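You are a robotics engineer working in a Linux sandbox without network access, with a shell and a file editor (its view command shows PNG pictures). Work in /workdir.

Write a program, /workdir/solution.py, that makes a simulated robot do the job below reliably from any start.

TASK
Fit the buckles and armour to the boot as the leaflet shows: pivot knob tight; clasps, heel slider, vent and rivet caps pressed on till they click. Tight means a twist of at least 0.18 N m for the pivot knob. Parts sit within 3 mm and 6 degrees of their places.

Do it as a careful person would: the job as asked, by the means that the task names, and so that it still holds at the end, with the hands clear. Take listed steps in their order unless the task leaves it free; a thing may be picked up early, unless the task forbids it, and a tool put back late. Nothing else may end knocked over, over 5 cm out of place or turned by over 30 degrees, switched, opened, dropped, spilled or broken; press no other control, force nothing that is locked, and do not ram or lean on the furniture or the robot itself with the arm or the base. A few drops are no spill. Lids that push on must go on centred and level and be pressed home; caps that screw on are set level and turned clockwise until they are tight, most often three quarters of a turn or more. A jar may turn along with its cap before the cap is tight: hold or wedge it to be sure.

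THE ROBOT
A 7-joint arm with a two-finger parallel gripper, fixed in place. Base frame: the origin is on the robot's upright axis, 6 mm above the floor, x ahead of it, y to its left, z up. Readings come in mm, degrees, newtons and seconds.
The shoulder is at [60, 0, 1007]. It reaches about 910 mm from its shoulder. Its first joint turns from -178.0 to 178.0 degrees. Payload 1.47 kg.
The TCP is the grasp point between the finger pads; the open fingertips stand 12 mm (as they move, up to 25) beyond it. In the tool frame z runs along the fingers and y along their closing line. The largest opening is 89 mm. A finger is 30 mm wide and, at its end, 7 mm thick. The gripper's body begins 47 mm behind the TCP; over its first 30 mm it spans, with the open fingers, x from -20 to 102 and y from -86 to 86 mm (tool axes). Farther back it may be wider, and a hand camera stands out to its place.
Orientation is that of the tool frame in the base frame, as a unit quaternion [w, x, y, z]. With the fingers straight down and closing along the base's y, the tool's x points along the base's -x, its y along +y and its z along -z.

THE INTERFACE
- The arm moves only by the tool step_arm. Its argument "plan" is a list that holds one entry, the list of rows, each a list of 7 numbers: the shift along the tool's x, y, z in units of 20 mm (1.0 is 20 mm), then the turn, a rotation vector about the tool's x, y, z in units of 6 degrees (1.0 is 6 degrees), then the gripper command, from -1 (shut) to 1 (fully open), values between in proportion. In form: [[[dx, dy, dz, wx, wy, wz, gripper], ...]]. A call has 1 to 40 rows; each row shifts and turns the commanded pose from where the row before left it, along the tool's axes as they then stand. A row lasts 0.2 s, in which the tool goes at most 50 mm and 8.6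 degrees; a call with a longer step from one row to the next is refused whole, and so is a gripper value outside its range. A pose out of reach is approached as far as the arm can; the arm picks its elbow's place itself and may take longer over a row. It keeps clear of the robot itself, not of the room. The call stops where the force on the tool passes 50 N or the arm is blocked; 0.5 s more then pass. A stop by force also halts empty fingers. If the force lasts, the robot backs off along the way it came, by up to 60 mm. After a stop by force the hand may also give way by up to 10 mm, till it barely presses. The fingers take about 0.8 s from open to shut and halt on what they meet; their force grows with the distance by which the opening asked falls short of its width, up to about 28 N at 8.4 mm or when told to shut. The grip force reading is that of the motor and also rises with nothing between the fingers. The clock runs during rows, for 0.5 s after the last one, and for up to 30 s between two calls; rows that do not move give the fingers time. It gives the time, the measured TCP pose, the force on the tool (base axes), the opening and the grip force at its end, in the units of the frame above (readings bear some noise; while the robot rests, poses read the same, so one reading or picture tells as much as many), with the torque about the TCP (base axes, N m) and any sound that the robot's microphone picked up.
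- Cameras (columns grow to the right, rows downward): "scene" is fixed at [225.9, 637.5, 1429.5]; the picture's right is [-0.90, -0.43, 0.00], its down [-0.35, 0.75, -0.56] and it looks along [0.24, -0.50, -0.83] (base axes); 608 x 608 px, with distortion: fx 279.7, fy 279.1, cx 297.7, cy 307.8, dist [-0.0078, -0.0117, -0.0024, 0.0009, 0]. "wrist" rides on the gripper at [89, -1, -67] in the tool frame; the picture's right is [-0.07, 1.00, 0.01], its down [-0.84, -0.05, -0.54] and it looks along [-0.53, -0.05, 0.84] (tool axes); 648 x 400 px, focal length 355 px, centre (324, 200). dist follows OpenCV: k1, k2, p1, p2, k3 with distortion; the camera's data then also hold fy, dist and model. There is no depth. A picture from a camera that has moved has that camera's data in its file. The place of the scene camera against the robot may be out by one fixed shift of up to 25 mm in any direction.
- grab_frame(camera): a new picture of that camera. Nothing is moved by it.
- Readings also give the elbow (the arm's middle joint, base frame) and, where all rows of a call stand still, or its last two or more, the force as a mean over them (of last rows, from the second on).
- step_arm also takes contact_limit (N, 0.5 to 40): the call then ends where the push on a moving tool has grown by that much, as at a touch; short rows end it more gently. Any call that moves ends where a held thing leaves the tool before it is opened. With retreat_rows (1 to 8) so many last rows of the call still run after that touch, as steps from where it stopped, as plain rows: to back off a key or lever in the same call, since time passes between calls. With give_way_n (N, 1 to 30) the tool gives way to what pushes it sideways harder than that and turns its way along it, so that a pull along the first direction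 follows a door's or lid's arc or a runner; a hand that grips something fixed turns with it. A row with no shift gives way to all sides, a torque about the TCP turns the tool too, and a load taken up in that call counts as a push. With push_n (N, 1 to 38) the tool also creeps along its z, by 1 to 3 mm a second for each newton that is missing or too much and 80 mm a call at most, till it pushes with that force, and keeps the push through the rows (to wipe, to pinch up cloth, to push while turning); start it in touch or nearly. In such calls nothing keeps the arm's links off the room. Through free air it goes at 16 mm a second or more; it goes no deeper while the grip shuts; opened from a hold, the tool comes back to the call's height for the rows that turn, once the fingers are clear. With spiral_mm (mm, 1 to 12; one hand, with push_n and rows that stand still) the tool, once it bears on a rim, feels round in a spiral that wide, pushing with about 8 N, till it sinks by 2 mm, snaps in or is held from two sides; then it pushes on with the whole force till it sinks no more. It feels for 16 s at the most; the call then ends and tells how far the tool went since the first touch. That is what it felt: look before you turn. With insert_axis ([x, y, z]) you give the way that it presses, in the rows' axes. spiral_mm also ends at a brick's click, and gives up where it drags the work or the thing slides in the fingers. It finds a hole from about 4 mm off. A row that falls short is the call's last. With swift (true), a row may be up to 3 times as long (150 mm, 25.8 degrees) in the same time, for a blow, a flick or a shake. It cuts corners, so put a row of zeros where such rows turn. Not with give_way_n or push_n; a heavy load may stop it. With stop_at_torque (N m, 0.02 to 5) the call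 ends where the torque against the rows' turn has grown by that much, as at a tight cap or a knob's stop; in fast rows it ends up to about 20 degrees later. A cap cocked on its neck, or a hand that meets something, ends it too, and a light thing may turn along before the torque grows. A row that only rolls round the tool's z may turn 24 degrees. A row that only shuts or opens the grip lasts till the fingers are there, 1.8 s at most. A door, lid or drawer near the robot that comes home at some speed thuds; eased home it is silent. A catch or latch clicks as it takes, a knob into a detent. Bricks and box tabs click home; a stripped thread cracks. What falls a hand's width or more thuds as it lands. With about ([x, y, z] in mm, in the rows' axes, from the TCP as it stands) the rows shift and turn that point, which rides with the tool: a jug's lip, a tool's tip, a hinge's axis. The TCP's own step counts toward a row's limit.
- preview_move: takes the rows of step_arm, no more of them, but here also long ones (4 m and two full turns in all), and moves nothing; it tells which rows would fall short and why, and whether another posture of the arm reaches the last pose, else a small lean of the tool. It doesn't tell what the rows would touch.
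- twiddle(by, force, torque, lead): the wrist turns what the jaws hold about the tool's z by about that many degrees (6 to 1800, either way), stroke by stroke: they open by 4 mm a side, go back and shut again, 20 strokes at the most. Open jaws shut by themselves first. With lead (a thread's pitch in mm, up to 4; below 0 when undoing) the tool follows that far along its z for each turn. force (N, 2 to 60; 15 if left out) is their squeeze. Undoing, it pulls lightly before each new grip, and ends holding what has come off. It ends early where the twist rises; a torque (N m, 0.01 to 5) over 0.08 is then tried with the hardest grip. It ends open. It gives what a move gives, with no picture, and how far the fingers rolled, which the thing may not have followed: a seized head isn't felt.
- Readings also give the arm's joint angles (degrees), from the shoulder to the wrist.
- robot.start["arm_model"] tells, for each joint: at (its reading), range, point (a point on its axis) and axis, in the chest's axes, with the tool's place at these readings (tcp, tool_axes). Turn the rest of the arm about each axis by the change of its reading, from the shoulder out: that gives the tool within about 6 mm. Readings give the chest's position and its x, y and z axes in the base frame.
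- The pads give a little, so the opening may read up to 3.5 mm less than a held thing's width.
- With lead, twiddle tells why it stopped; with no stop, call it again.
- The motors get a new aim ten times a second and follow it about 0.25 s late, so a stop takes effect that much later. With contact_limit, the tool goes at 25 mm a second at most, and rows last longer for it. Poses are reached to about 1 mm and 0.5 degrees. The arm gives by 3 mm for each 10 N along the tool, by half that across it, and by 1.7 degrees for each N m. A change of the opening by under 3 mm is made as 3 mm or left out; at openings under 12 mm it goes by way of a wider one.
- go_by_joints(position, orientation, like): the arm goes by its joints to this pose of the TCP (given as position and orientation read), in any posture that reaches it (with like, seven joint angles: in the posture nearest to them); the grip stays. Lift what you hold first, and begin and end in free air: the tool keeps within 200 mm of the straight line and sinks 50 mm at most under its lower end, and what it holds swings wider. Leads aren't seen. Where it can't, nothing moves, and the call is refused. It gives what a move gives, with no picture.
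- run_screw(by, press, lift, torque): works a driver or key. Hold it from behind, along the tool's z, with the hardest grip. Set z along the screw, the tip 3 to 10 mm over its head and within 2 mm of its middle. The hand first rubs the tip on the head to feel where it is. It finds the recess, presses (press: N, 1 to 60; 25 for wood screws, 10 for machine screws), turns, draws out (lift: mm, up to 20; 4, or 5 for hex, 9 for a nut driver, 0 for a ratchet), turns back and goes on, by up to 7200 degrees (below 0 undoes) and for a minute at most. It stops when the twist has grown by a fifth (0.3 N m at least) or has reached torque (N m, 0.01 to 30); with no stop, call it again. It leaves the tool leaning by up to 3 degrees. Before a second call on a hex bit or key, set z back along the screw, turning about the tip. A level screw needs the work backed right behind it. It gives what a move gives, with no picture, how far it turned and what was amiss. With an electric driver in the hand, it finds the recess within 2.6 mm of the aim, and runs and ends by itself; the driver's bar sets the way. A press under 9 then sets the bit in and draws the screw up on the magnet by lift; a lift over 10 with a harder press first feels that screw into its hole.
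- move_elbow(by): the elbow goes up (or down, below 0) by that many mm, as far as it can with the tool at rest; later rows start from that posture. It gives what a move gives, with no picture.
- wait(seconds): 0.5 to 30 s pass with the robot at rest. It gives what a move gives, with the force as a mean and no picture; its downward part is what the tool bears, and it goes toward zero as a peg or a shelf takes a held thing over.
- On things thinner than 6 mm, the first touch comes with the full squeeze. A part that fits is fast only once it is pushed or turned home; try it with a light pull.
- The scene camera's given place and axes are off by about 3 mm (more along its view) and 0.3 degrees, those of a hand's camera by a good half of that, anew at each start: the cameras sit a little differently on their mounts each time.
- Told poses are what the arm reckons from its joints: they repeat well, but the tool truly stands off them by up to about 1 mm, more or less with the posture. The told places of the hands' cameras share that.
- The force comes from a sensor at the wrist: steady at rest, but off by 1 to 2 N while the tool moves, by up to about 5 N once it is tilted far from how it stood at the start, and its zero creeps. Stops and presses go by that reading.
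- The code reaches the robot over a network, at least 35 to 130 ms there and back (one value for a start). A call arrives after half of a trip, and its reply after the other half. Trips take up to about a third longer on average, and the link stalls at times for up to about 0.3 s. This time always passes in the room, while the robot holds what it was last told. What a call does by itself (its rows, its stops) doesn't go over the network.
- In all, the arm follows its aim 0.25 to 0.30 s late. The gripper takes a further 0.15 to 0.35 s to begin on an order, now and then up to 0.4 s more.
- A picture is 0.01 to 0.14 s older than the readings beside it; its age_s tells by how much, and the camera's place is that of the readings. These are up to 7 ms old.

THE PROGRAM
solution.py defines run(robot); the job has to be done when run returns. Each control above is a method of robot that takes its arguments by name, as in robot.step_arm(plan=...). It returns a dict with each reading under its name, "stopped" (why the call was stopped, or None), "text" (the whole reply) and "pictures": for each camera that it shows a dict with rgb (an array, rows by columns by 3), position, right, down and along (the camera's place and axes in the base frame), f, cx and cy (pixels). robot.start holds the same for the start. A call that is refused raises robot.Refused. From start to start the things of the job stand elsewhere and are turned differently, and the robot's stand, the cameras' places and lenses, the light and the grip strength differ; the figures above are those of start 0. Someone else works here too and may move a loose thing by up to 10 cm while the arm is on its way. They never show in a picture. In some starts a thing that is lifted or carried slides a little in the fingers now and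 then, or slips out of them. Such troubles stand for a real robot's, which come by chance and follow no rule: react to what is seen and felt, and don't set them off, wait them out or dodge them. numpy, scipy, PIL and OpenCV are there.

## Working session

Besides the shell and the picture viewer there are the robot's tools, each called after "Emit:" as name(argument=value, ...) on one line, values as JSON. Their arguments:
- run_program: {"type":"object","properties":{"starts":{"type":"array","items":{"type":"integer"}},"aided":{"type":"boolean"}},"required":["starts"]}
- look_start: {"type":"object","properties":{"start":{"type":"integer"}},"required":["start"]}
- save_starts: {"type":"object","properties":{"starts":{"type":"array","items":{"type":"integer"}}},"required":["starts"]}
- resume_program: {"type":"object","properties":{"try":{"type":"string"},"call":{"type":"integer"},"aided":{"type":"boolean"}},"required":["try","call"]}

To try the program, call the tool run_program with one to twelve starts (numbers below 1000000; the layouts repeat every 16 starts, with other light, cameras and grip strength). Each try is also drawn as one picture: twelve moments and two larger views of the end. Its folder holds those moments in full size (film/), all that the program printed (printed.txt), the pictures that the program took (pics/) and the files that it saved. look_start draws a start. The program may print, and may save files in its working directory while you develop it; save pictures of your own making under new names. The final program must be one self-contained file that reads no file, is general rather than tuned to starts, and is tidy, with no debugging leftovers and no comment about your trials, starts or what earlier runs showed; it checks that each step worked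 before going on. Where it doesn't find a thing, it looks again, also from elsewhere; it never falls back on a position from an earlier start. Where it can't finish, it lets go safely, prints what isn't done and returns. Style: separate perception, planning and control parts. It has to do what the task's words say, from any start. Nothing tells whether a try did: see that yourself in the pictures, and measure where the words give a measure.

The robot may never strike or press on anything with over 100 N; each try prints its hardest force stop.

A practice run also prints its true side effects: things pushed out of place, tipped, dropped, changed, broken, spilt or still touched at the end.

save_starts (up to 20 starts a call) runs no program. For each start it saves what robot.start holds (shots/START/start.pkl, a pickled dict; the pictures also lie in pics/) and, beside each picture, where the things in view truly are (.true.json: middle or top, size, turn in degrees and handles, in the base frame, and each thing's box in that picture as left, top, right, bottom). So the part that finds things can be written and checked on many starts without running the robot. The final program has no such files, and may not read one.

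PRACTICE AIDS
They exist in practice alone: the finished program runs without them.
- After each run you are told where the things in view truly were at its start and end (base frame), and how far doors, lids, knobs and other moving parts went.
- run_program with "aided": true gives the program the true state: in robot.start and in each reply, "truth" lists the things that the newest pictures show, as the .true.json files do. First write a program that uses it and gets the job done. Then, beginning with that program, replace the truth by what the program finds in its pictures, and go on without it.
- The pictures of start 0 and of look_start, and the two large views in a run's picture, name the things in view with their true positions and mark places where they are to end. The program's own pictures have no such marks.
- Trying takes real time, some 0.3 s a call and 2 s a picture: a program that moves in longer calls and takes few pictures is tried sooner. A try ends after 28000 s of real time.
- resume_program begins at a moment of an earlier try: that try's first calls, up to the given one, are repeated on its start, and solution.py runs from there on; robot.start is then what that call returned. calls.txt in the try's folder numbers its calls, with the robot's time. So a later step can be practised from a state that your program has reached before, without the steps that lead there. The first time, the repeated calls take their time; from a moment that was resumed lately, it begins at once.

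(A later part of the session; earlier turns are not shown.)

```bash
cd /workdir && cat src/c3_parts.py
```

```text
# ======================================================================================
# Perception: the loose parts
# ======================================================================================

BOOT_SHADE = 0.6    # by this much the boot's tone is darker than the table's


def visible_edges(shape, scale, pose, view):
    """The edge points that the view can show, in the part's frame, with directions and flags."""
    points, directions, face_a, face_b, sharp, mark = shape.edges
    points = points * scale
    to_eye = unit(pose.inverse()(view.camera.p) - points)
    a, b = (face_a * to_eye).sum(1), (face_b * to_eye).sum(1)
    up = pose.upper_side
    if shape.shiny:
        keep = np.maximum(face_a @ up, face_b @ up) > 0.99
    else:
        flank = np.maximum(a, b) * abs(shape.size @ up) / view.pixel_size(pose.p)
        keep = ((a > 0) != (b > 0)) | ((a > 0) & sharp)
        keep &= (points @ up > (points @ up).min() + 0.01) | (flank > 3.0)
    keep = np.where(mark, a > 0.4, keep) & view.sees(pose(points))
    return points[keep], directions[keep], mark[keep]


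def edge_normals(view, pose, points, directions):
    pixels = view.project(pose(points))
    along = unit(view.project(pose(points + 0.1 * directions)) - pixels)
    return pixels, np.column_stack([-along[:, 1], along[:, 0]])


def edge_strength(view, pixels, normals, mark, sigma):
    """The contrast across edges; a mark's brightness counts only where it is the darker side."""
    gx, gy = view.gradient(sigma)
    slope = sample(gx, pixels) * normals[..., :1] + sample(gy, pixels) * normals[..., 1:]
    grey = slope.mean(-1)
    colour = 1.4 * norm(slope - grey[..., None])
    return np.hypot(np.where(mark, np.maximum(grey, 0), grey), colour)


def search_pose(views, shape, scale, pose, shifts, spins):
    """The best of all given shifts of a part and turns about its middle, both in its own axes."""
    edges = [[a[::2] for a in visible_edges(shape, scale, pose, view)] for view in views]
    moves, middle = shifts @ pose.R.T, shape.centre * scale
    best, best_score = pose, 0.0
    for spin in spins:
        tried, score = pose @ Pose(middle, turn(*spin)) @ Pose(-middle), np.zeros(len(moves))
        for view, (points, directions, mark) in zip(views, edges):
            normals = edge_normals(view, tried, points, directions)[1]
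            strength = edge_strength(view, view.project(tried(points) + moves[:, None]), normals, mark, 1.3)
            score += (strength / (strength + 0.06)).sum(1)
        if score.max() > best_score:
            best, best_score = tried.shifted(moves[score.argmax()]), score.max()
    return best


def match_edges(view, shape, scale, pose, reach):
    """For each visible edge point: the picture's edge next to it, its normal and a weight."""
    points, directions, mark = visible_edges(shape, scale, pose, view)
    pixels, normals = edge_normals(view, pose, points, directions)
    steps = span(reach, 0.25)
    profile = edge_strength(view, pixels + steps[:, None, None] * normals, normals, mark, 0.8)
    profile = np.pad(profile, ((0, 0), (0, 1)))
    profile = cv2.GaussianBlur(profile, (1, 13), 0, sigmaY=2.0)[:, :-1]
    best = (profile * np.exp(-(steps[:, None] / reach) ** 2)).argmax(0)
    column = np.arange(len(points))
    for _ in range(4):
        best = np.clip(best, 1, len(steps) - 2)
        best += np.argmax([profile[best + k, column] for k in (-1, 0, 1)], axis=0) - 1
    inside = (best > 0) & (best < len(steps) - 1)
    before, top, after = (profile[np.clip(best, 1, len(steps) - 2) + k, column] for k in (-1, 0, 1))
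    between = np.clip((after - before) / np.maximum(4 * top - 2 * (before + after), 1e-9), -1, 1)
    found = pixels + (steps[best] + 0.25 * between)[:, None] * normals
    return points, found, normals, inside * top ** 2 / (top ** 2 + 0.035 ** 2), mark


def fit_pose(views, shape, scale, pose, free, reaches=(3.0, 2.0, 1.5)):
    """Refines the listed freedoms of a pose; gives it with the share of edges that agree."""
    def misses(x):
        move = np.zeros(6)
        move[free] = x
        moved = pose @ small_move(move)
        return moved, np.concatenate([((view.project(moved(points)) - found) * normals).sum(1)
                                      for view, (points, found, normals, _, _) in zip(views, matches)])

    for reach in reaches:
        matches = [match_edges(view, shape, scale, pose, reach) for view in views]
        weight = np.concatenate([match[3] for match in matches])
        if len(weight) < 8:
            return pose, 0.0
        x = np.zeros(len(free))
        miss = misses(x)[1]
        jacobian = np.column_stack([(misses(0.1 * e)[1] - miss) / 0.1 for e in np.eye(len(free))])
        for soft in (reach, reach / 2, reach / 4, reach / 4):
            trust = weight / (1 + ((miss + jacobian @ x) / soft) ** 2)
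            normal = jacobian.T @ (jacobian * trust[:, None]) + 0.01 * np.eye(len(free))
            x = -np.linalg.solve(normal, jacobian.T @ (trust * miss))
        pose, miss = misses(x)
    agreement = weight * np.exp(-(miss / 1.2) ** 2)
    mark = np.concatenate([match[4] for match in matches])
    shares = [agreement[group].mean() for group in (mark, ~mark) if group.sum() > 3]
    return pose, float(np.prod(shares) ** (1 / len(shares)))


@dataclass(eq=False)
class Part:
    """A part where it was last seen."""

    kind: Kind
    pose: Pose
    scale: float
    score: float = 1.0
    astray: bool = False    # it doesn't lie upright where such parts are kept

    @property
    def centre(self):
        return self.pose(self.kind.shape.centre * self.scale)

    @property
    def corners(self):
        return self.pose(self.kind.shape.corners * self.scale)

    @property
    def points(self):
        return self.pose(self.kind.shape.edges[0] * self.scale)

    @cached_property
    def box(self):
        """A level frame under the part, x along its length, and its size in that frame."""
        shape = self.kind.shape
        upright = abs(self.pose.upper_side).argmax()
        axes = [axis for axis in range(3) if axis != upright] + [upright]
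        size = shape.size[axes] * self.scale
        length = self.pose.R[:, axes[0]] if shape.period or upright == 2 else np.cross(self.pose.R[:, 2], UP)
        return level(self.centre - size[2] / 2 * UP, bearing(length)), size

    @property
    def is_blank(self):
        """Whether the side that is turned up bears no marks."""
        return not self.kind.shape.from_above(self.pose.upper_side)[1].any()

    @property
    def on_pins(self):
        """The part as it looks when pins fill its holes."""
        return replace(self, kind=replace(self.kind, shape=self.kind.shape.plain))

    def moved(self, by):
        return replace(self, pose=by @ self.pose)

    def covers(self, point):
        frame, size = self.box
        return bool((abs((point - self.centre) @ frame.R) < size / 2 + 2)[:2].all())

    def overlaps(self, other):
        return self.covers(other.centre) or other.covers(self.centre)


def has_colour(colour, tone, ground):
    """Whether tones are of a named colour, given the brightness of what lies around."""
    red, yellow = tone[..., 0] - tone[..., 1], tone[..., 1] - tone[..., 2]
    light = tone.mean(-1) - ground
    plain = (abs(red) < 0.22) & (abs(yellow) < 0.28)
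    return {"red": red > 0.4,
            "yellow": (red < 0.45) & (yellow > 0.45),
            "black": plain & (light < -0.33),
            "grey": plain & (light > -0.55),
            "white": plain & (light > -0.2)}[colour]


def looks_right(view, part, on_boot=False, spill=0.12):
    """Whether the part has its colour and, if that stands out, it ends at the outline."""
    shape = part.kind.shape
    ring = shape.edges[0][shape.from_above(part.pose.upper_side)[0]] * part.scale
    outward = ring - ring.mean(0)
    body = np.vstack([ring - share * outward for share in (0.15, 0.25, 0.4)])
    tone = np.median(sample(view.tone, view.project(part.pose(body))), axis=0)
    around = sample(view.tone, view.project(part.pose(ring + 12 * unit(outward)))).mean(-1)
    colour, ground = part.kind.colour, np.percentile(around, 65) + on_boot * BOOT_SHADE
    if not has_colour(colour, tone, ground):
        return False
    if colour in ("grey", "white") or on_boot:
        return True
    outside = np.ones(view.clear.shape, np.uint8)
    cv2.fillConvexPoly(outside, cv2.convexHull(np.round(view.project(part.corners)).astype(np.int32)), 0)
    margin = 1.5 + 1.5 / view.pixel_size(part.centre)
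    rim = (abs(cv2.distanceTransform(outside, cv2.DIST_L2, 3) - margin) < 0.7) & (view.clear > 0)
    if colour == "black":
        ground = tone.mean() + 0.55
    return bool(rim.any() and has_colour(colour, view.tone[rim], ground).mean() < spill)


def slot_match(view, shape, scale, pose):
    """How well the middle line of the top shows the row of slots, and blank ends beside it."""
    end, _, top = shape.rings[-1].max(0)
    xs = span(end - 1.5, 0.25)
    pattern = np.minimum(abs(xs[:, None] - shape.slots).min(1), SLOT_PITCH / 2)
    line = pose(grid(xs, span(2, 1), [top]) * scale).reshape(len(xs), -1, 3)
    shown = view.sees(line).all(1)
    profile = sample(view.tone, view.project(line)).mean((1, 2))
    a, b = (shown * (ys - np.polyval(np.polyfit(xs, ys, 2, w=shown + 1e-3), xs)) for ys in (profile, pattern))
    return float(unit(a) @ unit(b))


def refit(view, part, reach=3.0, spin=6.0):
    """The part as the view shows it on the same level, close to where it is thought to be."""
    shape = part.kind.shape
    step = float(np.clip(1.5 * view.pixel_size(part.centre), 0.7, 1.5))
    *free, upright = np.argsort(abs(part.pose.upper_side))
    turns = bool(shape.period or upright != 2)
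    shifts = grid(span(reach, step), span(reach, step)) @ np.eye(3)[free]
    spins = span(spin * turns, 2)[:, None] * np.eye(3)[upright]
    pose = search_pose([view], shape, part.scale, part.pose, shifts, spins)
    if len(shape.slots) and pose.tilt < 45:
        options = {k: pose @ Pose([k * SLOT_PITCH * part.scale, 0.0, 0.0]) for k in span(2, 1)}
        pose = options[max(options, key=lambda k: slot_match(view, shape, part.scale, options[k]) - 0.03 * abs(k))]
    pose, score = fit_pose([view], shape, part.scale, pose, free + [3 + upright] * turns)
    return replace(part, pose=pose, score=score)


def refit_held(view, held):
    """A part that is squared up between the fingers, as far down them as the view shows it."""
    view, shape = view.halved, held.kind.shape
    slides = (span(3.6, 0.6)[:, None] - 1.8) * UP
    pose = search_pose([view], shape, held.scale, view.tool @ held.pose, slides, [(0, 0, 0)])
    pose, score = fit_pose([view], shape, held.scale, pose, [2])
    return replace(held, pose=view.tool.inverse() @ pose, score=score)


def hides(view, part, point, margin=0.0):
    """Whether a point shows within a part's outline, or nearer to it than the margin."""
    outline = cv2.convexHull(view.project(part.corners).astype(np.float32))
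    return cv2.pointPolygonTest(outline, tuple(view.project(point)), True) > -margin / view.pixel_size(point)


class Overhead:
    """A view of things on one level, redrawn as if from straight above."""

    STEP = 1.5

    def __init__(self, view, boot, centre, reach, on_boot=False):
        self.view, self.scale, self.on_boot = view, boot.scale, on_boot
        self.floor = boot.table + on_boot * SEAT * boot.scale
        self.places, self.tone, self.valid = view.plan(self.floor + 12, centre, reach, self.STEP)
        gx, gy = slopes(blur(self.tone, 0.6))
        doubled = ((gx + 1j * gy) ** 2).mean(-1)
        doubled *= cv2.erode(self.valid.astype(np.uint8), np.ones((5, 5), np.uint8)) / (abs(doubled) + 0.04 ** 2)
        self.edge_directions = [blur(image.astype(np.float32), 0.6) for image in (doubled.real, doubled.imag)]
        self.ground = cv2.medianBlur((self.tone.mean(-1) * 40).astype(np.uint8), 41) / 40.0 + on_boot * BOOT_SHADE

    def outline_scores(self, points, along, period):
        """How well an outline fits at each cell, and at which turn it fits best."""
        points, along = (a[:, :2] @ [1, 1j] for a in (points / self.STEP, along))
        half = int(abs(points).max()) + 1
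        yaws = np.arange(0, period or 1, min(15.0, 180.0 / half))
        scores = []
        for spin in np.exp(1j * np.radians(yaws)):
            kernel = np.zeros((2 * half + 1,) * 2, complex)
            cells = np.round(points * spin) + half * (1 + 1j)
            np.add.at(kernel, (cells.imag.astype(int), cells.real.astype(int)), -(along * spin) ** 2)
            scores.append(sum(cv2.filter2D(image, -1, weights.astype(np.float32) / (abs(along) ** 2).sum())
                              for image, weights in zip(self.edge_directions, (kernel.real, kernel.imag))))
        return np.max(scores, axis=0), yaws[np.argmax(scores, axis=0)]

    def guesses(self, kind, attitude, levels, most):
        """Parts that may lie here in that attitude, on one of the levels over the floor."""
        shape, scale = kind.shape, self.scale
        tinted = (has_colour(kind.colour, self.tone, self.ground) & self.valid).astype(np.float32)
        tinted = blur(tinted, 0.3 * abs(attitude @ shape.size)[:2].min() / self.STEP) > 0.25
        if not tinted.any():
            return
        points, along = (a @ attitude.T for a in shape.edges[:2])
        outline, marks = shape.from_above(attitude[2])
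        period = shape.period if abs(attitude[2, 2]) > 0.5 else 360
        score, yaw = self.outline_scores(points[outline | marks] * scale, along[outline | marks], period)
        bottom, rim = points[:, 2].min() * scale, points[outline, 2].mean() * scale
        for cell in zip(*peaks(score * tinted, 2, 0.25, most)):
            for flip, floor in product((0, 180) if period == 360 else (0,), self.floor + np.array(levels)):
                spot = self.view.on_plane(self.view.project(self.places[cell]), floor + rim - bottom)
                middle = level(spot - rim * UP, yaw[cell])(attitude @ shape.centre * scale)
                pose = Pose(middle, turn(z=yaw[cell] + flip) @ attitude) @ Pose(-shape.centre * scale)
                yield Part(kind, pose, scale)


def find_parts(view, kinds, boot, centre, reach):
    """All parts of the given kinds that the view shows lying upright where they are kept."""
    overhead, found = Overhead(view, boot, centre, reach), []
    for kind in kinds:
        for guess in overhead.guesses(kind, turn(), kind.levels, 14):
            part = refit(view, guess, reach=4.5)
            if part.score > 0.35 and view.sees(part.corners).mean() > 0.8 and looks_right(view, part):
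                found.append(part)
    return best_apart(found)


def refit_freely(views, part, depth=18.0):
    """The part at any height and lean that the views agree on; the first shows it about as given."""
    shape, pose = part.kind.shape, part.pose
    ray = unit(part.centre - views[0].camera.p)
    for shifts, spins in ((span(depth, 2)[:, None] * ray, grid(span(24, 12), span(24, 12), [0])),
                          (grid(*[span(4, 2)] * 3), np.vstack([[0, 0, 0], np.diag([8, 8, 4]), -np.diag([8, 8, 4])]))):
        pose = search_pose(views, shape, part.scale, pose, shifts @ pose.R, spins @ pose.R)
    free = [0, 1, 2, 3, 4, 5] if shape.period else [0, 1, 2, 3, 4]
    pose, score = fit_pose(views, shape, part.scale, pose, free)
    return replace(part, pose=pose, score=score, astray=True)


def is_ribbed(views, strap):
    """Whether a strap shows the fine ribs of its upper side."""
    xs = np.arange(-36, 19, 0.25)
    face = strap.pose(grid(xs, span(4, 1), [2.5 + 2.5 * strap.pose.upper_side[2]]) * strap.scale)
    pitches = RIB_PITCH / np.array([1.0, 0.65, 0.75, 0.82, 1.18, 1.3])
    profiles = np.array([sample(view.tone, view.project(face)).reshape(len(xs), -1).mean(1) for view in views])
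    profiles = (profiles - profiles.mean(1, keepdims=True)) * np.hanning(len(xs)) / len(xs)
    ripples = abs(profiles @ np.exp(2j * np.pi * xs[:, None] / pitches))
    return bool((ripples[:, 0] > 2.5 * ripples[:, 1:].mean(1) + 0.0006).any())


def evidence(views, part):
    """How much speaks for a part's pose; a blank face says less than a marked one."""
    up = part.pose.upper_side
    if part.kind is STRAP and up[2] and is_ribbed(views, part) != (up[2] > 0):
        return part.score / 2
    return np.sqrt(0.3 * part.score) if part.is_blank else part.score


def may_be(stray, part):
    """Whether what seems a stray may well be a known part."""
    apart = stray.centre - part.centre
    alike = stray.kind.colour == part.kind.colour and abs(apart[2]) < 0.4 * (stray.box[1] + part.box[1])[2]
    return norm(apart) < 5 or (stray.overlaps(part) and (alike or (stray.is_blank and norm(apart) < 25)))


def find_strays(views, kind, bench, centre, reach, hints):
    """Every way in which the views may show a part of this kind on the table or the boot."""
    for first, on_boot in product(views, (False, True)):
        overhead = Overhead(first, bench.boot, centre, reach + 0.7 * kind.shape.size[0], on_boot)
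        guesses = [hint for hint in hints if abs(hint.centre[2] - overhead.floor) < 60]
        for attitude in kind.attitudes:
            guesses += overhead.guesses(kind, attitude, [0.0], 2 + int(reach / 40))
        for guess in guesses:
            showing = [view for view in sorted(views, key=lambda view: view is not first)
                       if view.sees(guess.centre) and not bench.hides(view.camera.p, guess.centre)]
            if first in showing and len(showing) > 1 and looks_right(first, guess, on_boot, 0.5):
                part = refit_freely(showing, guess)
                part.score = evidence(showing, part)
                if part.score > 0.35 and looks_right(first, part, on_boot):
                    yield part


def likely_strays(views, kind, bench, centre, reach, hints=()):
    """The strays that aren't known yet, best first; in doubt they lie as hinted, or upright."""
    upper_side = hints[0].pose.upper_side if hints else UP
    parts = [replace(part, score=part.score + 0.04 * (part.pose.upper_side @ upper_side > 0))
             for part in find_strays(views, kind, bench, centre, reach, hints)
             if norm((part.centre - centre) * FLAT) < 1.3 * reach and bench.is_new(part)]
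    return best_apart([part for part in parts if part.score > 0.42])


def rolls(part):
    """The part on each of its four long sides."""
    middle = part.kind.shape.centre * part.scale
    return [replace(part, pose=part.pose @ Pose(middle, turn(x=roll)) @ Pose(-middle)) for roll in range(0, 360, 90)]


def slot_evidence(views, part, bench):
    """How much speaks for slots on the side that is taken for the top; middling if it is unseen."""
    facing = [view for view in views if unit(view.camera.p - part.centre) @ part.pose.R[:, 2] > 0.35
              and view.sees(part.centre) and not bench.hides(view.camera.p, part.centre)]
    return max((slot_match(view, part.kind.shape, part.scale, part.pose @ Pose(shift))
                for view, shift in product(facing, grid(span(4, 1), span(2, 2), [0]))), default=0.55)


def settled(views, stray, boot):
    """A stray as an ordinary part, if it lies upright where such parts are kept."""
    if stray.pose.tilt > 15:
        return stray
    parts = [part for view in views for part in find_parts(view, [stray.kind], boot, stray.centre, 90)
             if norm(part.centre - stray.centre) < 2.5]
    return max(parts, key=lambda part: part.score, default=stray)


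def best_apart(parts):
    """Of parts that claim the same place, the one that explains the most."""
    kept = []
    for part in sorted(parts, key=lambda p: -p.score * p.kind.shape.size[0] ** 0.2):
        if not any(part.overlaps(other) for other in kept):
            kept.append(part)
    return kept


def stereo_points(views):
    """Points in the room, from features that two of the views share."""
    sift, matcher = cv2.SIFT_create(contrastThreshold=0.02), cv2.BFMatcher()
    features = [(view, *sift.detectAndCompute(view.rgb.mean(-1).astype(np.uint8), view.clear.astype(np.uint8)))
                for view in views]
    points = [np.zeros((0, 3))]
    for (a, keys_a, looks_a), (b, keys_b, looks_b) in combinations(features, 2):
        base = b.camera.p - a.camera.p
        if min(len(keys_a), len(keys_b)) < 10 or norm(base) < 60:
            continue
        pairs = [m for m, n in matcher.knnMatch(looks_a, looks_b, k=2) if m.distance < 0.8 * n.distance]
        if not pairs:
            continue
        ray_a = unit(a.rays(np.array([keys_a[m.queryIdx].pt for m in pairs])))
        ray_b = unit(b.rays(np.array([keys_b[m.trainIdx].pt for m in pairs])))
        across = np.cross(ray_a, ray_b)
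        depth = (np.cross(base, ray_b) * across).sum(1) / np.maximum(norm(across) ** 2, 1e-9)
        meet = (abs(unit(across) @ base) < 2.5) & (depth > 80)
        points.append((a.camera.p + depth[:, None] * ray_a)[meet])
    return np.vstack(points)


def find_leaflet(views, boot):
    """Points that cover the leaflet's leaning face, or None if the views don't show it."""
    points = stereo_points(views)
    local = boot.local(points)
    off_boot = np.array([cv2.pointPolygonTest(np.float32(BOOT_OUTLINE), (x, y), True) < -15
                         for x, y, _ in local], bool)
    points = points[off_boot & (local[:, 2] > 20) & (local[:, 2] < 300) & (norm(local) < 750)]
    if len(points) < 40:
        return None
    trios = points[np.random.default_rng(0).integers(len(points), size=(3, 600))]
    normals = unit(np.cross(trios[1] - trios[0], trios[2] - trios[0]))
    near = abs(points @ normals.T - (trios[0] * normals).sum(1)) < 3.0
    near &= (abs(normals[:, 2]) < 0.8) & (norm(normals) > 0.5)
    points = points[near[:, near.sum(0).argmax()]]
    if len(points) < 40:
        return None
    middle = points.mean(0)
    normal = np.linalg.svd(points - middle, full_matrices=False)[2][2]
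    across = unit(np.cross(normal, UP))
    rise = np.cross(across, normal)
    side = (points - middle) @ across
    heights = np.arange(0, 275 * boot.scale, 7) + boot.table - middle[2]
    return middle + grid(np.arange(side.min() - 40, side.max() + 40, 8), heights) @ [across, rise / rise[2]]
```

```bash
cd /workdir && cat src/b_shapes.py; cat x_log.py; cat x3.py; cat xd.py
```

```text
# ======================================================================================
# Shapes: the kit at its drawing size, and the hand
# ======================================================================================

# The boot's frame lies on the table under the pivot stud, x towards the sole, y to the heel.
SEAT = 122.0
BUCKLE_ROWS = (-218.0, -165.0, -112.0)
PINS = np.array([[x, y, 132.4] for x in BUCKLE_ROWS for y in (42, 14)] + [
    [-40, 0, 138.6], [0, 0, 146.4], [66, 42, 128.6], [66, 18, 128.6],
    [60, -55, 127.5], [60, -73, 127.5], [67, -122, 139.2], [67, -162, 139.2]])
KNOB_LEAD, KNOB_THREAD = 1.0, 6.0
RIB_PITCH, SLOT_PITCH = 4.03, 5.0
PIN_RADIUS, PIN_FLAT, PIN_BEVEL = 3.0, 2.1, 1.2
BOOT_OUTLINE = [(-265, -66), (-110, -54), (-30, -61), (3, -84), (25, -128), (40, -180), (55, -207),
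                (103, -219), (110, -205), (109, -12), (122, -11), (122, 76), (88, 77), (84, 70),
                (40, 67), (0, 58), (-45, 58), (-165, 78), (-250, 84)]
BOOT_CROWN = [(-263, -46), (-110, -38), (-30, -40), (12, -64), (38, -108), (52, -165), (62, -185),
              (100, -190), (109, -185), (109, -12), (122, -11), (122, 62), (88, 62), (84, 52),
              (40, 48), (0, 40), (-45, 40), (-165, 64), (-251, 68)]
TOE_PROP = [(18, -165), (95, -165), (95, -105), (18, -105)]
HOLDER_POST = [(-322, -15), (-262, -15), (-256, 26), (-322, 26)]
HOLDER_FOOT = [(-328, -43), (-272, -43), (-272, 52), (-328, 52)]
BOOT_FLANK = np.mean([BOOT_OUTLINE, BOOT_CROWN], axis=0)
FIXTURE = ((BOOT_CROWN, 19, 20), (BOOT_FLANK, 20, 38), (BOOT_OUTLINE, 37, 88), (BOOT_FLANK, 88, 106),
           (BOOT_CROWN, 106, 119), (HOLDER_POST, 0, 86), (HOLDER_FOOT, 0, 12), (TOE_PROP, 0, 14))


def disc(radius, x=0.0, corners=24):
    return np.array([[x, 0.0] + radius * heading(360.0 * k / corners)[:2] for k in range(corners)])


def oblong(length, width, cut=0.0, x=0.0, y=0.0):
    """A rectangle's outline, anticlockwise, with its corners cut off."""
    a, b = length / 2, width / 2
    half = [(a, b - cut), (a - cut, b), (cut - a, b), (-a, b - cut)] if cut else [(a, b), (-a, b)]
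    return np.vstack([half, np.negative(half)]) + [x, y]


def prism(outline, height):
    return [at_height(outline, 0.0), at_height(outline, height)]


def bevelled(length, width, cut, shoulder, height, bevel):
    top = oblong(length - 2 * bevel, width - 2 * bevel, cut - 0.5 * bevel)
    return prism(oblong(length, width, cut), shoulder) + [at_height(top, height)]


def turned(*profile):
    return [at_height(disc(radius), z) for radius, z in profile]


def holes(xs, top=None, radius=3.2):
    """Holes in the underside, which may go through to a top face."""
    rims = [disc(radius, x, 12) for x in xs]
    return [at_height(rim[::-1], 0) for rim in rims] + [at_height(rim, top) for rim in rims if top]


def slotted(rings, count, length, marks=(), **looks):
    """A shape with a row of slots across its top."""
    xs, top = span(count // 2 * SLOT_PITCH, SLOT_PITCH), rings[-1][0, 2] + 0.3
    return Shape(rings, [at_height(oblong(2, length, x=x), top) for x in xs] + list(marks), slots=xs, **looks)


@dataclass(eq=False)
class Shape:
    """A convex solid lofted through rings, lying on z = 0, with dark marks on top and below."""

    rings: list
    marks: list = field(default_factory=list)
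    period: float = 180.0    # the turn after which it looks the same; zero if it is round
    slots: tuple = ()        # where along x a row of like marks lies on its top
    shiny: bool = False      # only the face that is turned up stands out
    matt: bool = False       # only the silhouette stands out

    @cached_property
    def corners(self):
        return np.vstack(self.rings)

    @cached_property
    def size(self):
        return np.ptp(self.corners, axis=0)

    @cached_property
    def centre(self):
        return self.corners.min(0) + self.size / 2

    @cached_property
    def plain(self):
        return replace(self, marks=[], slots=())

    @cached_property
    def edges(self):
        """Points on the edges, their directions, both faces' normals, and flags: sharp, mark."""
        rings = np.array(self.rings)
        ahead = np.roll(rings, -1, axis=1)
        sides = unit(np.cross(ahead[:-1] - rings[:-1], rings[1:] - rings[:-1]))
        lid = np.broadcast_to(unit(rings[-1].mean(0) - rings[0].mean(0)), rings[:1].shape)
        faces = np.concatenate([-lid, sides, lid])
        lines = []
        for i, k in np.ndindex(rings.shape[:2]):
            sharp = faces[i, k] @ faces[i + 1, k] < 0.8 and not self.matt
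            lines.append((rings[i, k], ahead[i, k], faces[i, k], faces[i + 1, k], sharp, False))
            if i:
                lines.append((rings[i - 1, k], rings[i, k], faces[i, k - 1], faces[i, k], False, False))
        for mark in self.marks:
            facing = UP if mark[0, 2] else -UP
            lines += [(a, b, facing, facing, True, True) for a, b in zip(mark, np.roll(mark, -1, axis=0))
                      if len(mark) > 4 or norm(b - a) > 3]
        rows = []
        for a, b, *rest in lines:
            count = max(1, round(norm(b - a) / 2.0))
            rows += [(a + (b - a) * (k + 0.5) / count, unit(b - a), *rest) for k in range(count)]
        return [np.array(column) for column in zip(*rows)]

    def from_above(self, up):
        """Which edge points make its outline, and which its marks, with that side up."""
        _, _, face_a, face_b, _, mark = self.edges
        return (face_a @ up > 0.1) != (face_b @ up > 0.1), mark & (face_a @ up > 0.1)


def mirrored(half):
    return np.array(half + [(x, -y) for x, y in half[::-1] if y])


@dataclass(eq=False)
class Kind:
    """A sort of part: how it looks, where it is gripped and how it is fastened."""

    name: str
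    shape: Shape
    colour: str
    fastening: str = "laid"    # laid, pressed or screwed
    grip_x: float = 0.0        # where along the part the fingers take it
    grip_z: float = 1.2        # how far over its underside the fingertips end
    slack: float = 3.0         # nearer than this over its seat, it is on its pins
    levels: tuple = (0.0,)     # the heights over the table at which it is kept
    soft: bool = False         # it buckles in a hard grip
    reversible: bool = False   # both faces are alike

    @property
    def attitudes(self):
        """The ways in which it can lie."""
        on_side = [turn(x=90), turn(x=-90)][:int(self.shape.period // 180)]
        on_end = [turn(y=90)] if self.shape.size[0] < 60 else []
        return [turn()] + ([] if self.reversible else [turn(x=180)]) + on_side + on_end


STRAP_OUTLINE = mirrored([(49, 5.2), (44.5, 9), (-37.3, 9), (-48, 5)])
GUARD_OUTLINE = mirrored([(27.2, 0), (22, 16), (8.3, 25.7), (-8.3, 25.7), (-52.2, 10.9), (-57, 0)])
CLASP_RINGS = [at_height(oblong(50 - 2 * inset, 16.8 - 2 * inset, 2.3 - inset / 3), z)
               for inset, z in ((0.9, 0), (0, 0.2), (0, 13.3), (2.5, 16))]
GUARD_STRIPES = [level([-29.1, 13.6 * side, 9.2], 18.2 * side)(at_height(oblong(36, 2), 0)) for side in (1, -1)]

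STRAP = Kind("ratchet strap", Shape(prism(STRAP_OUTLINE, 5), holes([38], 5), 360), "grey",
             grip_x=16.0, grip_z=0.8, slack=3.5, levels=(12.0, 0.0))
FRAME = Kind("buckle frame", Shape(prism(oblong(57.8, 24.9), 11), holes([-14, 14], 5, 3.0)), "red", slack=2.5)
CLASP = Kind("buckle clasp", slotted(CLASP_RINGS, 7, 10, shiny=True), "grey", "pressed", grip_z=7.0)
PAD = Kind("ankle pad", Shape(prism(disc(24, corners=48), 7.8), holes([0], 7.4), 0, matt=True), "yellow",
           grip_z=0.5, slack=18.0, soft=True, reversible=True)
GUARD = Kind("ankle guard", Shape(prism(GUARD_OUTLINE, 9), holes([-40, 0], 9) + GUARD_STRIPES, 360), "white",
             slack=5.0)
KNOB = Kind("pivot knob", Shape(turned((13.4, 0), (13.4, 11.5), (7.3, 14)),
                                [at_height(disc(7.3)[::-1], 14)] + holes([0]), 0), "black", "screwed",
            grip_z=3.5, slack=9.0)
VENT = Kind("air vent", slotted(bevelled(38, 26, 5, 9.2, 13, 3), 5, 14, holes([-9, 9])), "white", "pressed")
HEEL = Kind("heel slider", Shape(bevelled(46, 30, 5, 9, 14, 3.5), holes([-12, 12])), "red", "pressed")
TOE = Kind("toe slider", Shape(prism(oblong(72, 27, 7), 11), holes([-20, 20], 10.5)), "white",
           slack=10.0, reversible=True)
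CAP = Kind("rivet cap", Shape(turned((7.7, 0), (7.7, 9), (4.5, 11.3)), holes([0]), 0), "black", "pressed")
KINDS = (STRAP, FRAME, CLASP, PAD, GUARD, KNOB, VENT, HEEL, TOE, CAP)

# The leaflet's steps: each part with its place on the boot.
STEPS = (
    *[(STRAP, level([x, -24, SEAT], 90)) for x in BUCKLE_ROWS],
    *[(FRAME, level([x, 28, SEAT + 5], 90)) for x in BUCKLE_ROWS],
    *[(CLASP, level([x, 28, SEAT + 10], 90)) for x in BUCKLE_ROWS],
    (PAD, level([0, 0, SEAT])),
    (GUARD, level([0, 0, SEAT + 8])),
    (KNOB, level([0, 0, SEAT + 17])),
    (VENT, level([60, -64, SEAT], 90)),
    (HEEL, level([66, 30, SEAT], 90)),
    (TOE, level([67, -142, SEAT], 90)),
    *[(CAP, level([67, y, SEAT + 11])) for y in (-162, -122)],
)

SHOULDER = np.array([60.0, 0.0, 1007.0])
WRIST_BEHIND, WRIST_ASIDE = 247.0, 76.0    # from the TCP to the middle of the wrist
WRIST_REACH = (240.0, 636.0)               # from the shoulder to the middle of the wrist
WRIST_RADIUS = 60.0
FULL_OPENING = 88.8
FINGER_HALF_WIDTH, FINGER_THICKNESS = 15.0, 7.0


def fingertip(opening):
    """How far the fingertips stand beyond the TCP; they swing on links of 55 mm."""
    return np.sqrt(55.0 ** 2 - (opening / 2 - 9.0) ** 2) - 30.0


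def tip_corners(opening):
    half = opening / 2 + FINGER_THICKNESS
    return grid([-FINGER_HALF_WIDTH, FINGER_HALF_WIDTH], [-half, half], [fingertip(opening)])


def finger_outlines(opening):
    """Corners of the space that each finger hides from the wrist camera, in the tool frame."""
    half, tip = opening / 2, fingertip(opening)
    section = np.vstack([grid([-16, 16], [half - 0.5, half + 8], [tip + 0.5]),
                         grid([-16, 16], [half - 0.5, half + 16], [tip - 12, tip - 70])])
    return [section, section * [1, -1, 1]]


def hand_boxes(opening):
    """The hand as boxes in the tool frame, each given by two opposite corners."""
    half, tip = opening / 2, fingertip(opening)
    knuckle = 57.0 + 0.65 * half
    finger = np.array([[[-15, half, tip - 20], [15, half + 9, tip]],
                       [[-17, half, tip - 65], [17, half + 15, tip - 20]]])
    body = [[[-18, -half - 32, -50], [18, half + 32, tip - 55]],
            [[-21, -knuckle, -105], [21, knuckle, -47]],
            [[-40, -57, -260], [40, 57, -78]],
            [[-66, -48, -135], [-30, 48, -80]],
            [[30, -10, -135], [75, 10, -85]],
            [[66, -26, -108], [114, 26, -58]]]
    return np.vstack([finger, finger * [1, -1, 1], body])


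HAND_CORNERS = np.vstack([grid(*box.T) for box in hand_boxes(FULL_OPENING) if box[:, 2].max() < -46])


import pickle, sys, time
LOG=[]; TRUTH={}; G={}
np.set_printoptions(precision=2,suppress=True,linewidth=170)
_f=open('trace.txt','w')
def trace(*a): _print(*a,file=_f,flush=True)
def _l(self):
    y=self.robot.grab_frame(camera="wrist")
    tag='/'.join(sys._getframe(k).f_code.co_name for k in (2,1))
    LOG.append(dict(tag=tag,call=G.get('n'),pic=y['pictures']['wrist'],truth=y.get('truth'),corr=(self.correction.p,self.correction.R),read={k:v for k,v in self.reply.items() if k not in('pictures','truth','text')}))
    TRUTH['now']=y.get('truth') or []
    return View(y['pictures']['wrist'], self.pose, self.opening, self.correction)
Arm.look=_l
_r=Arm.read
def _rd(self,reply,aim=None):
    self.reply=reply; return _r(self,reply,aim)
Arm.read=_rd
_mb=measure_boot
def measure_boot(arm,boot):
    b=_mb(arm,boot); LOG[0]['boot']=(b.pose.p,b.pose.yaw,b.scale); trace('boot',b.pose.p,round(b.pose.yaw,2),round(b.scale,4),arm.correction.p,turn_vector(arm.correction.R)); return b
class Spy:
    STD=('clock','position','orientation','force:','ft_torque','gripper_width','finger_force','joint angles','elbow','joints allow','chest','truth','mean force')
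    def __init__(s,r): s.r=r; s.start=r.start; s.Refused=r.Refused; G['n']=0
    def __getattr__(s,name):
        def f(**k):
            G['n']+=1; y=getattr(s.r,name)(**k)
            st=[sys._getframe(i).f_code.co_name for i in (3,2,1)]
            if name=='grab_frame': trace('#%d pic %d'%(G['n'],len(LOG))); return y
            o={a:b for a,b in k.items() if a not in('plan','position','orientation','like')}
            ex=' | '.join(l for l in y['text'].split('\n') if not l.startswith(s.STD))
            ex=ex.replace('the force on the tool changed by as much as was asked','touch').split('; the commanded')[0]+(' | '+ex.split('| ')[-1] if '; the commanded' in ex and '; the commanded' not in ex.split('| ')[-1] else '')
            trace('#%d'%G['n'],'/'.join(st[:2]),len(k.get('plan',[[]])[0]),o or '',y.get('position'),'F',y.get('force'),'w',y.get('gripper_width'),y.get('finger_force'),np.round(y.get('joint angles',[0])).astype(int).tolist(),ex)
            return y
        return f
def logged(run):
    def f(robot):
        try: run(Spy(robot))
        finally: pickle.dump(LOG,open('log.pkl','wb'))
    return f
def truth_of(part,tool):
    c=[t for t in TRUTH['now'] if t['name']==part.kind.name and norm(t['centre']-part.centre)<22]
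    return 'T %s tilt %s'%(((c[0]['centre']-part.centre)@tool.R).round(1),c[0]['tilt']) if c else 'T none'
def spy(name,show,cls=None):
    f=getattr(cls,name) if cls else globals()[name]
    def g(*a,**k):
        t=time.process_time(); r=f(*a,**k); G['dt']=time.process_time()-t
        who=sys._getframe(1).f_code.co_name; show(who,r,*a); return r
    g.__code__=g.__code__.replace(co_name=name)
    setattr(cls,name,g) if cls else globals().__setitem__(name,g)
def ps(p,b=None):
    t=[t for t in TRUTH.get('now',[]) if t['name']==p.kind.name and norm(t['centre']-p.centre)<22]
    return '[%s %.2f t%d %s%s%s]'%(p.kind.name[-5:],p.score,p.pose.tilt,G['boot'].local(p.centre).round().astype(int).tolist(),' A' if p.astray else '',' T d%.1f t%d'%(norm(t[0]['centre']-p.centre),t[0]['tilt']) if t else '')
def _refit(who,r,view,part,*a):
    if who=='approach': trace('near',round(r.score,2),r.pose.p-part.pose.p,ps(r))
    if who=='is_seated': trace('check',round(r.score,2),(r.pose.p-part.pose.p)@view.tool.R,round(wrap(r.pose.yaw-part.pose.yaw),2),truth_of(part,view.tool))
spy('refit',_refit)
spy('measure_boot',lambda w,r,*a:G.update(boot=r))
spy('refit_freely',lambda w,r,v,p,*a: w=='is_seated' and trace('second',round(r.score,2),r.centre-p.centre,round(r.pose.angle_to(p.pose),1)))
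spy('refit_held',lambda w,r,v,h: trace('hover',round(r.score,2),h.pose.p,round(r.pose.p[2]-h.pose.p[2],2),truth_of(h.moved(v.tool),v.tool)))
spy('best_grasp',lambda w,g,b,p,gs,least: least<4 and trace('move',w,ps(p),g and 'y%d%+d t%d l%d a%d w%d c%.0f'%(g.yaw,g.skew,g.tilt,g.lean,g.along,g.width,clearance(g.pose(p,1),g.opening,b.obstacles(p.box[0].p[2],p))),'%.0fs'%G['dt']))
spy('likely_strays',lambda w,r,v,k,b,c,*a: trace('strays',w,b.boot.local(c).round(),*map(ps,r[:4]),'%.0fs'%G['dt']))
spy('settled',lambda w,r,*a: trace('settled',ps(r)))
spy('survey',lambda w,r,s: trace('survey',len(s.bench.leaflet),*[ps(p) for k in KINDS for p in s.bench.loose if p.kind is k]),Lookout)
spy('gap',lambda w,r,s,goal: trace('gap',goal.inverse()(s.arm.pose.p)),Fitter)
spy('drift',lambda w,r,s,v,*a: trace('drift',(r@v.tool.R)[:2],len(s.drifts)),Fitter)
spy('grip',lambda w,r,s,p,g: trace('grip',round(s.arm.opening-g.width,2),s.arm.squeeze,'tips',round(lowest_tip(s.arm.pose,s.arm.opening)-p.box[0].p[2],1)),Picker)
_fit=Fitter.fit
def fit(self,kind,place): trace('=====',kind.name); return _fit(self,kind,place)
Fitter.fit=fit
_print=print
def print(*a): trace('TROUBLE',*a); _print(' '.join(map(str,a))[:90])
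spy('low_way',lambda w,r,b,*a: trace('low',r and round(r[1][0].p[2]-b.boot.table),'%.0fs'%G['dt']))
run=logged(run)
def run(robot):
    arm = Arm(robot)
    fitter = Fitter(arm, Bench(measure_boot(arm, find_boot(arm)))); bench=fitter.bench; picker=fitter.picker
    fitter.lookout.survey()
    rng=np.random.default_rng(int(abs(bench.boot.pose.p[0])*100)); G['drop']=False
    line_up=Fitter.line_up
    def dropping(self,seat):
        if not G['drop']: return line_up(self,seat)
        G['drop']=False
        hover=(seat@picker.held.pose.inverse()).at_height(bench.travel_height+8)
        way=way_through(arm.aim,arm.joints[6],[hover],40)
        rows,aims=map(list,zip(*arm.steps(way)))
        k=int(rng.integers(0,max(1,min(40,len(rows))-2))); rows=rows[:k+4][:40]
        for r in rows[k:]: r[6]=grip_command(arm.opening+8)
        arm.grip=rows[-1][6]
        arm.read(robot.step_arm(plan=[rows]))
        trace('DROP',picker.held.kind.name,bench.boot.local(aims[k].p).round())
        raise Slipped('DROP')
    Fitter.line_up=dropping
    for kind,place in STEPS:
        G['drop']=rng.random()<(0.5 if kind in (STRAP,FRAME) else 1)
        try: fitter.fit(kind,place)
        except Trouble as why:
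            print('FAILED',why); picker.held=None; arm.set_opening(FULL_OPENING)
            bench.fitted.append(Part(kind,bench.seat(place),bench.boot.scale))
    fitter.withdraw()
run=logged(run)
```

```bash
cd /workdir && cat src/c1_view.py; cat tr.sh seg.sh; cat ed.py; cat smoke.py | head -60; cat lg.py; cat vw.py; cat tt.py
```

```text
# ======================================================================================
# Perception: pictures
# ======================================================================================


def sample(image, pixels):
    """The image's values at any array of pixel places, zero outside it."""
    flat = np.clip(pixels.reshape(-1, 2), -100, 4000).astype(np.float32)
    count = len(flat)
    rows = np.pad(flat, ((0, 512 - count % 512), (0, 0))).reshape(-1, 512, 2)
    values = cv2.remap(image, rows, None, cv2.INTER_LINEAR)
    values = values.reshape((-1,) + image.shape[2:])[:count]
    return values.reshape(pixels.shape[:-1] + image.shape[2:])


def blur(image, sigma):
    return cv2.GaussianBlur(image, (0, 0), sigma)


def slopes(image):
    return (cv2.Scharr(image, cv2.CV_32F, 1, 0, scale=1 / 32),
            cv2.Scharr(image, cv2.CV_32F, 0, 1, scale=1 / 32))


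def peaks(score, apart, least, most):
    """Rows and columns of the highest local maxima."""
    top = cv2.dilate(score, np.ones((2 * apart + 1,) * 2, np.uint8))
    rows, columns = np.nonzero((score >= top) & (score > least))
    order = np.argsort(-score[rows, columns])[:most]
    return rows[order], columns[order]


def told_camera(picture):
    axes = np.column_stack([picture["right"], picture["down"], picture["along"]])
    return Pose(picture["position"], Rotation.from_matrix(axes).as_matrix())


class View:
    """A picture with its camera and, for the wrist camera, the hand's pose and opening."""

    def __init__(self, picture, tool=None, opening=None, correction=Pose()):
        self.picture = picture
        self.rgb = np.asarray(picture["rgb"], np.float32)
        self.focal = float(picture["f"])
        self.middle = np.array([picture["cx"], picture["cy"]], float)
        self.told = told_camera(picture)
        self.camera = self.told @ correction
        self.tool, self.opening = tool, opening
        self._gradients = {}

    @cached_property
    def halved(self):
        """The view with pixels twice as large, for things close by."""
        rgb = cv2.resize(self.rgb, None, fx=0.5, fy=0.5, interpolation=cv2.INTER_AREA)
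        cx, cy = (self.middle - 0.5) / 2
        picture = dict(self.picture, rgb=rgb, f=self.focal / 2, cx=cx, cy=cy)
        return View(picture, self.tool, self.opening, self.told.inverse() @ self.camera)

    def project(self, points):
        local = (points - self.camera.p) @ self.camera.R
        return self.middle + self.focal * local[..., :2] / np.maximum(local[..., 2:], 1.0)

    def rays(self, pixels):
        return at_height((pixels - self.middle) / self.focal, 1.0) @ self.camera.R.T

    def on_plane(self, pixels, z):
        rays = self.rays(pixels)
        return self.camera.p + rays * (z - self.camera.p[2]) / np.minimum(rays[..., 2:], -0.05)

    def pixel_size(self, point):
        return float((point - self.camera.p) @ self.camera.R[:, 2]) / self.focal

    @cached_property
    def tone(self):
        """Logarithmic colours, in which a contrast is the same in light and in shade."""
        return np.log(self.rgb + 20.0)

    def gradient(self, sigma):
        """The colours' slopes against the brightness around."""
        if sigma not in self._gradients:
            around = blur(self.rgb, 3.0) + 20.0
            self._gradients[sigma] = [slope / around for slope in slopes(blur(self.rgb, sigma))]
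        return self._gradients[sigma]

    @cached_property
    def clear(self):
        """One where the picture shows the room, zero at its rim and on the fingers."""
        mask = np.zeros(self.rgb.shape[:2], np.float32)
        mask[3:-3, 3:-3] = 1.0
        if self.tool is not None:
            for corners in finger_outlines(self.opening):
                hull = cv2.convexHull(self.project(self.tool(corners)).astype(np.float32))
                cv2.fillConvexPoly(mask, np.round(hull).astype(np.int32), 0.0)
        return mask

    def sees(self, points):
        return sample(self.clear, self.project(points)) > 0.99

    def plan(self, z, centre=None, reach=420.0, step=1.0):
        """The picture as seen from straight above on a level plane: places, tones, validity."""
        rows, columns = self.rgb.shape[:2]
        if centre is None:
            centre = self.on_plane(self.middle, z)
        corners = self.on_plane(grid([0, columns], [0, rows]), z)
        low = np.maximum(corners.min(0), centre - reach)
        high = np.maximum(np.minimum(corners.max(0), centre + reach), low + 8 * step)
        xs, ys = (np.arange(low[i], high[i], step) for i in (0, 1))
        places = at_height(np.stack(np.meshgrid(xs, ys), -1), z)
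        pixels = self.project(places)
        smooth = blur(self.tone, np.clip(0.4 * step / max(self.pixel_size(centre), 0.1), 0.3, 3))
        return places, sample(smooth, pixels), sample(self.clear, pixels) > 0.99


#!/bin/bash
# tr.sh run_start [regex]
sed -n '/=====/,$p' /workdir/runs/${1/_/_start}/trace.txt | grep -E "${2:-^[^#]|spiral|lead|heard}" | sed -E 's/([0-9]\.[0-9]{2})[0-9]+/\1/g; s/np.float64//g; s/ +/ /g' | uniq | cut -c1-${3:-300}
#!/bin/bash
# seg.sh run_start step [regex] [width]
awk -v k=$2 '/^=====/{n++} n==k' /workdir/runs/${1/_/_start}/trace.txt | grep -E "${3:-^(move|TROUBLE|DROP|strays hunt|grip|near)|short|blocked}" | sed -E 's/ +/ /g; s/out of reach, approached as far as the arm can: //' | cut -c1-${4:-200}
def sub(f,a,b):
    f='/workdir/src/'+f+'.py'; s=open(f).read(); assert s.count(a)==1,(f,a,s.count(a)); open(f,'w').write(s.replace(a,b))
import pickle,os,numpy as np
L=pickle.load(open('/workdir/runs/020_start5/log.pkl','rb'))[:30]
os.chdir('/tmp'); import sys; sys.path.insert(0,'/workdir'); import solution as S
class R:
    class Refused(Exception): pass
    i=0; start=L[0]['read']
    def grab_frame(s,camera):
        if camera=='scene': return {'pictures':pickle.load(open('/workdir/shots/5/start.pkl','rb'))['pictures']}
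        l=L[s.i]; s.i+=1; return dict(l['read'],pictures={'wrist':l['pic']},truth=l['truth'],text='')
r=R()
def nxt(self,*a,**k):
    if r.i>25: print('ok'); os._exit(0)
    self.read(L[r.i]['read'])
S.Arm.follow=S.Arm.go_elbow_up=nxt; S.Arm.push=lambda *a,**k:None
S.run(r)
from dd import *
class Log:
    def __init__(s,name):
        s.d='runs/%s/L/'%name.replace('_','_start'); s.L=pickle.load(open(s.d+'meta.pkl','rb')); p,y,k=s.L[0]['boot']; s.b=Boot(level(p,y),k); s.c=Pose(*s.L[-1]['corr'])
    def __getitem__(s,n):
        l=s.L[n]; v=View(dict(l['pic'],rgb=np.load(s.d+'%d.npy'%n)),Pose(*tool(l['read'])),l['read']['gripper_width'],s.c); v.log=l; return v
import sys
from dv import *
ims=[]
for a in sys.argv[1:]:
    if '_' in a: L=pickle.load(open(f'runs/{a.replace("_","_start")}/log.pkl','rb')); r=a; continue
    im=L[int(a)]['pic']['rgb'].astype('u1').copy(); cv2.putText(im,r+' '+a,(4,16),0,.6,(0,255,0)); ims.append(im)
save('a',tile(ims,min(len(ims),2) if len(ims)<5 else 3))
import sys
from dv import *
b,V,T=load('runs/%s/log.pkl'%sys.argv[1].replace('_','_start')); seen=set()
for n,v in enumerate(V):
    for t in v.log['truth'] or []:
        k=(tuple(np.round(np.array(t['centre'])/4)),t['tilt']>20)
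        if sys.argv[2] in t['name'] and k not in seen: seen.add(k); print(n,v.log['call'],v.tag,b.local(np.array(t['centre'])).round(),round(t['yaw']-b.pose.yaw),t['tilt'])
```

```bash
cd /workdir && cp -r src src_v30 && cat t36.py; cat t8b.py | head -70; cat kin.py; ls runs | tail -30
```

```text
from t8 import *
B=bench(12); b=B.boot; B.loose=[]
for k in KINDS:
    for A in k.attitudes[1:]:
        p=Part(k,level(b.place([259,-120,0]),b.pose.yaw+20)@Pose(R=A),b.scale,astray=True); p=p.moved(Pose([0,0,b.table-p.corners[:,2].min()]))
        g=best_grasp(B,p,moving_grasps(p),2); h=p.moved(g.pose(p,1).inverse()); L,am=laying(h,g.width+8); q=h.moved(L)
        print(k.name,int(p.pose.tilt),p.pose.upper_side.astype(int),gs(g),'-> hand %.0f'%np.degrees(np.arcsin(L.R[2,0])),'part tilt %.0f'%q.pose.tilt,q.pose.upper_side.astype(int),'drop %.1f'%q.corners[:,2].min(),'tips %.1f'%lowest_tip(L,g.width+8))
from t8 import *
for i in LAY:
    B=bench(i); b=B.boot; out=[]; t=time.time(); n=0
    for k,pl in STEPS:
        P=[p for p in B.loose if p.kind is k]
        if not P: continue
        G=[best_grasp(B,p,fitting_grasps(p),4) for p in P]; j=np.argmax([g is not None for g in G]); p=P[j]
        if not G[j]:
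            g=best_grasp(B,p,moving_grasps(p),2); n+=1
            c=g and clearance(g.pose(p,1),g.opening,B.obstacles(p.pose.p[2],p)); B.loose.remove(p)
            h=g and p.moved(g.pose(p,1).inverse())
            f=g and free_spot(B,g.pose(p,1),h,g.opening)
            w=f and low_way(B,g.pose(p,1),-wrist_setting(g.pose(p,1))[1],f,h,g.width)
            out.append('%s '%(p.kind.name.replace(' slider','').split()[-1])+('NONE' if not g else 't%d c%d d%s h%s'%(g.tilt,c,f and int(norm(f.p-p.centre)),w and int(w[1][0].p[2]-b.table))))
        else: B.loose.remove(p)
        B.fitted.append(Part(k,B.seat(pl),b.scale))
    print(i,n,'%.0fs'%(time.time()-t),' | '.join(out),flush=True)
import numpy as np
from scipy.spatial.transform import Rotation as Rot
def fk(m,q,chest=np.array([0,0,1007.])):
    R=np.eye(3); t=np.zeros(3); pts=[]
    for a,p,q0,qi in zip(m['axis'],m['point'],m['at'],q):
        a=np.array(a);p=np.array(p); pts.append(R@p+t+chest)
        Ri=Rot.from_rotvec(a/np.linalg.norm(a)*np.radians(qi-q0)).as_matrix()
        t=R@(p-Ri@p)+t; R=R@Ri
    return R@m['tcp']+t+chest, R@np.array(m['tool_axes']).T, np.array(pts)
022_start14
022_start15
022_start2
023_start0
023_start11
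023_start12
023_start13
023_start14
023_start15
024_start12
025_start12
026_start1
026_start2
026_start27
026_start28
026_start29
026_start3
026_start4
027_start3
028_start18
028_start19
028_start20
028_start22
028_start24
028_start43
029_start1
029_start12
029_start2
029_start7
030_start0
```

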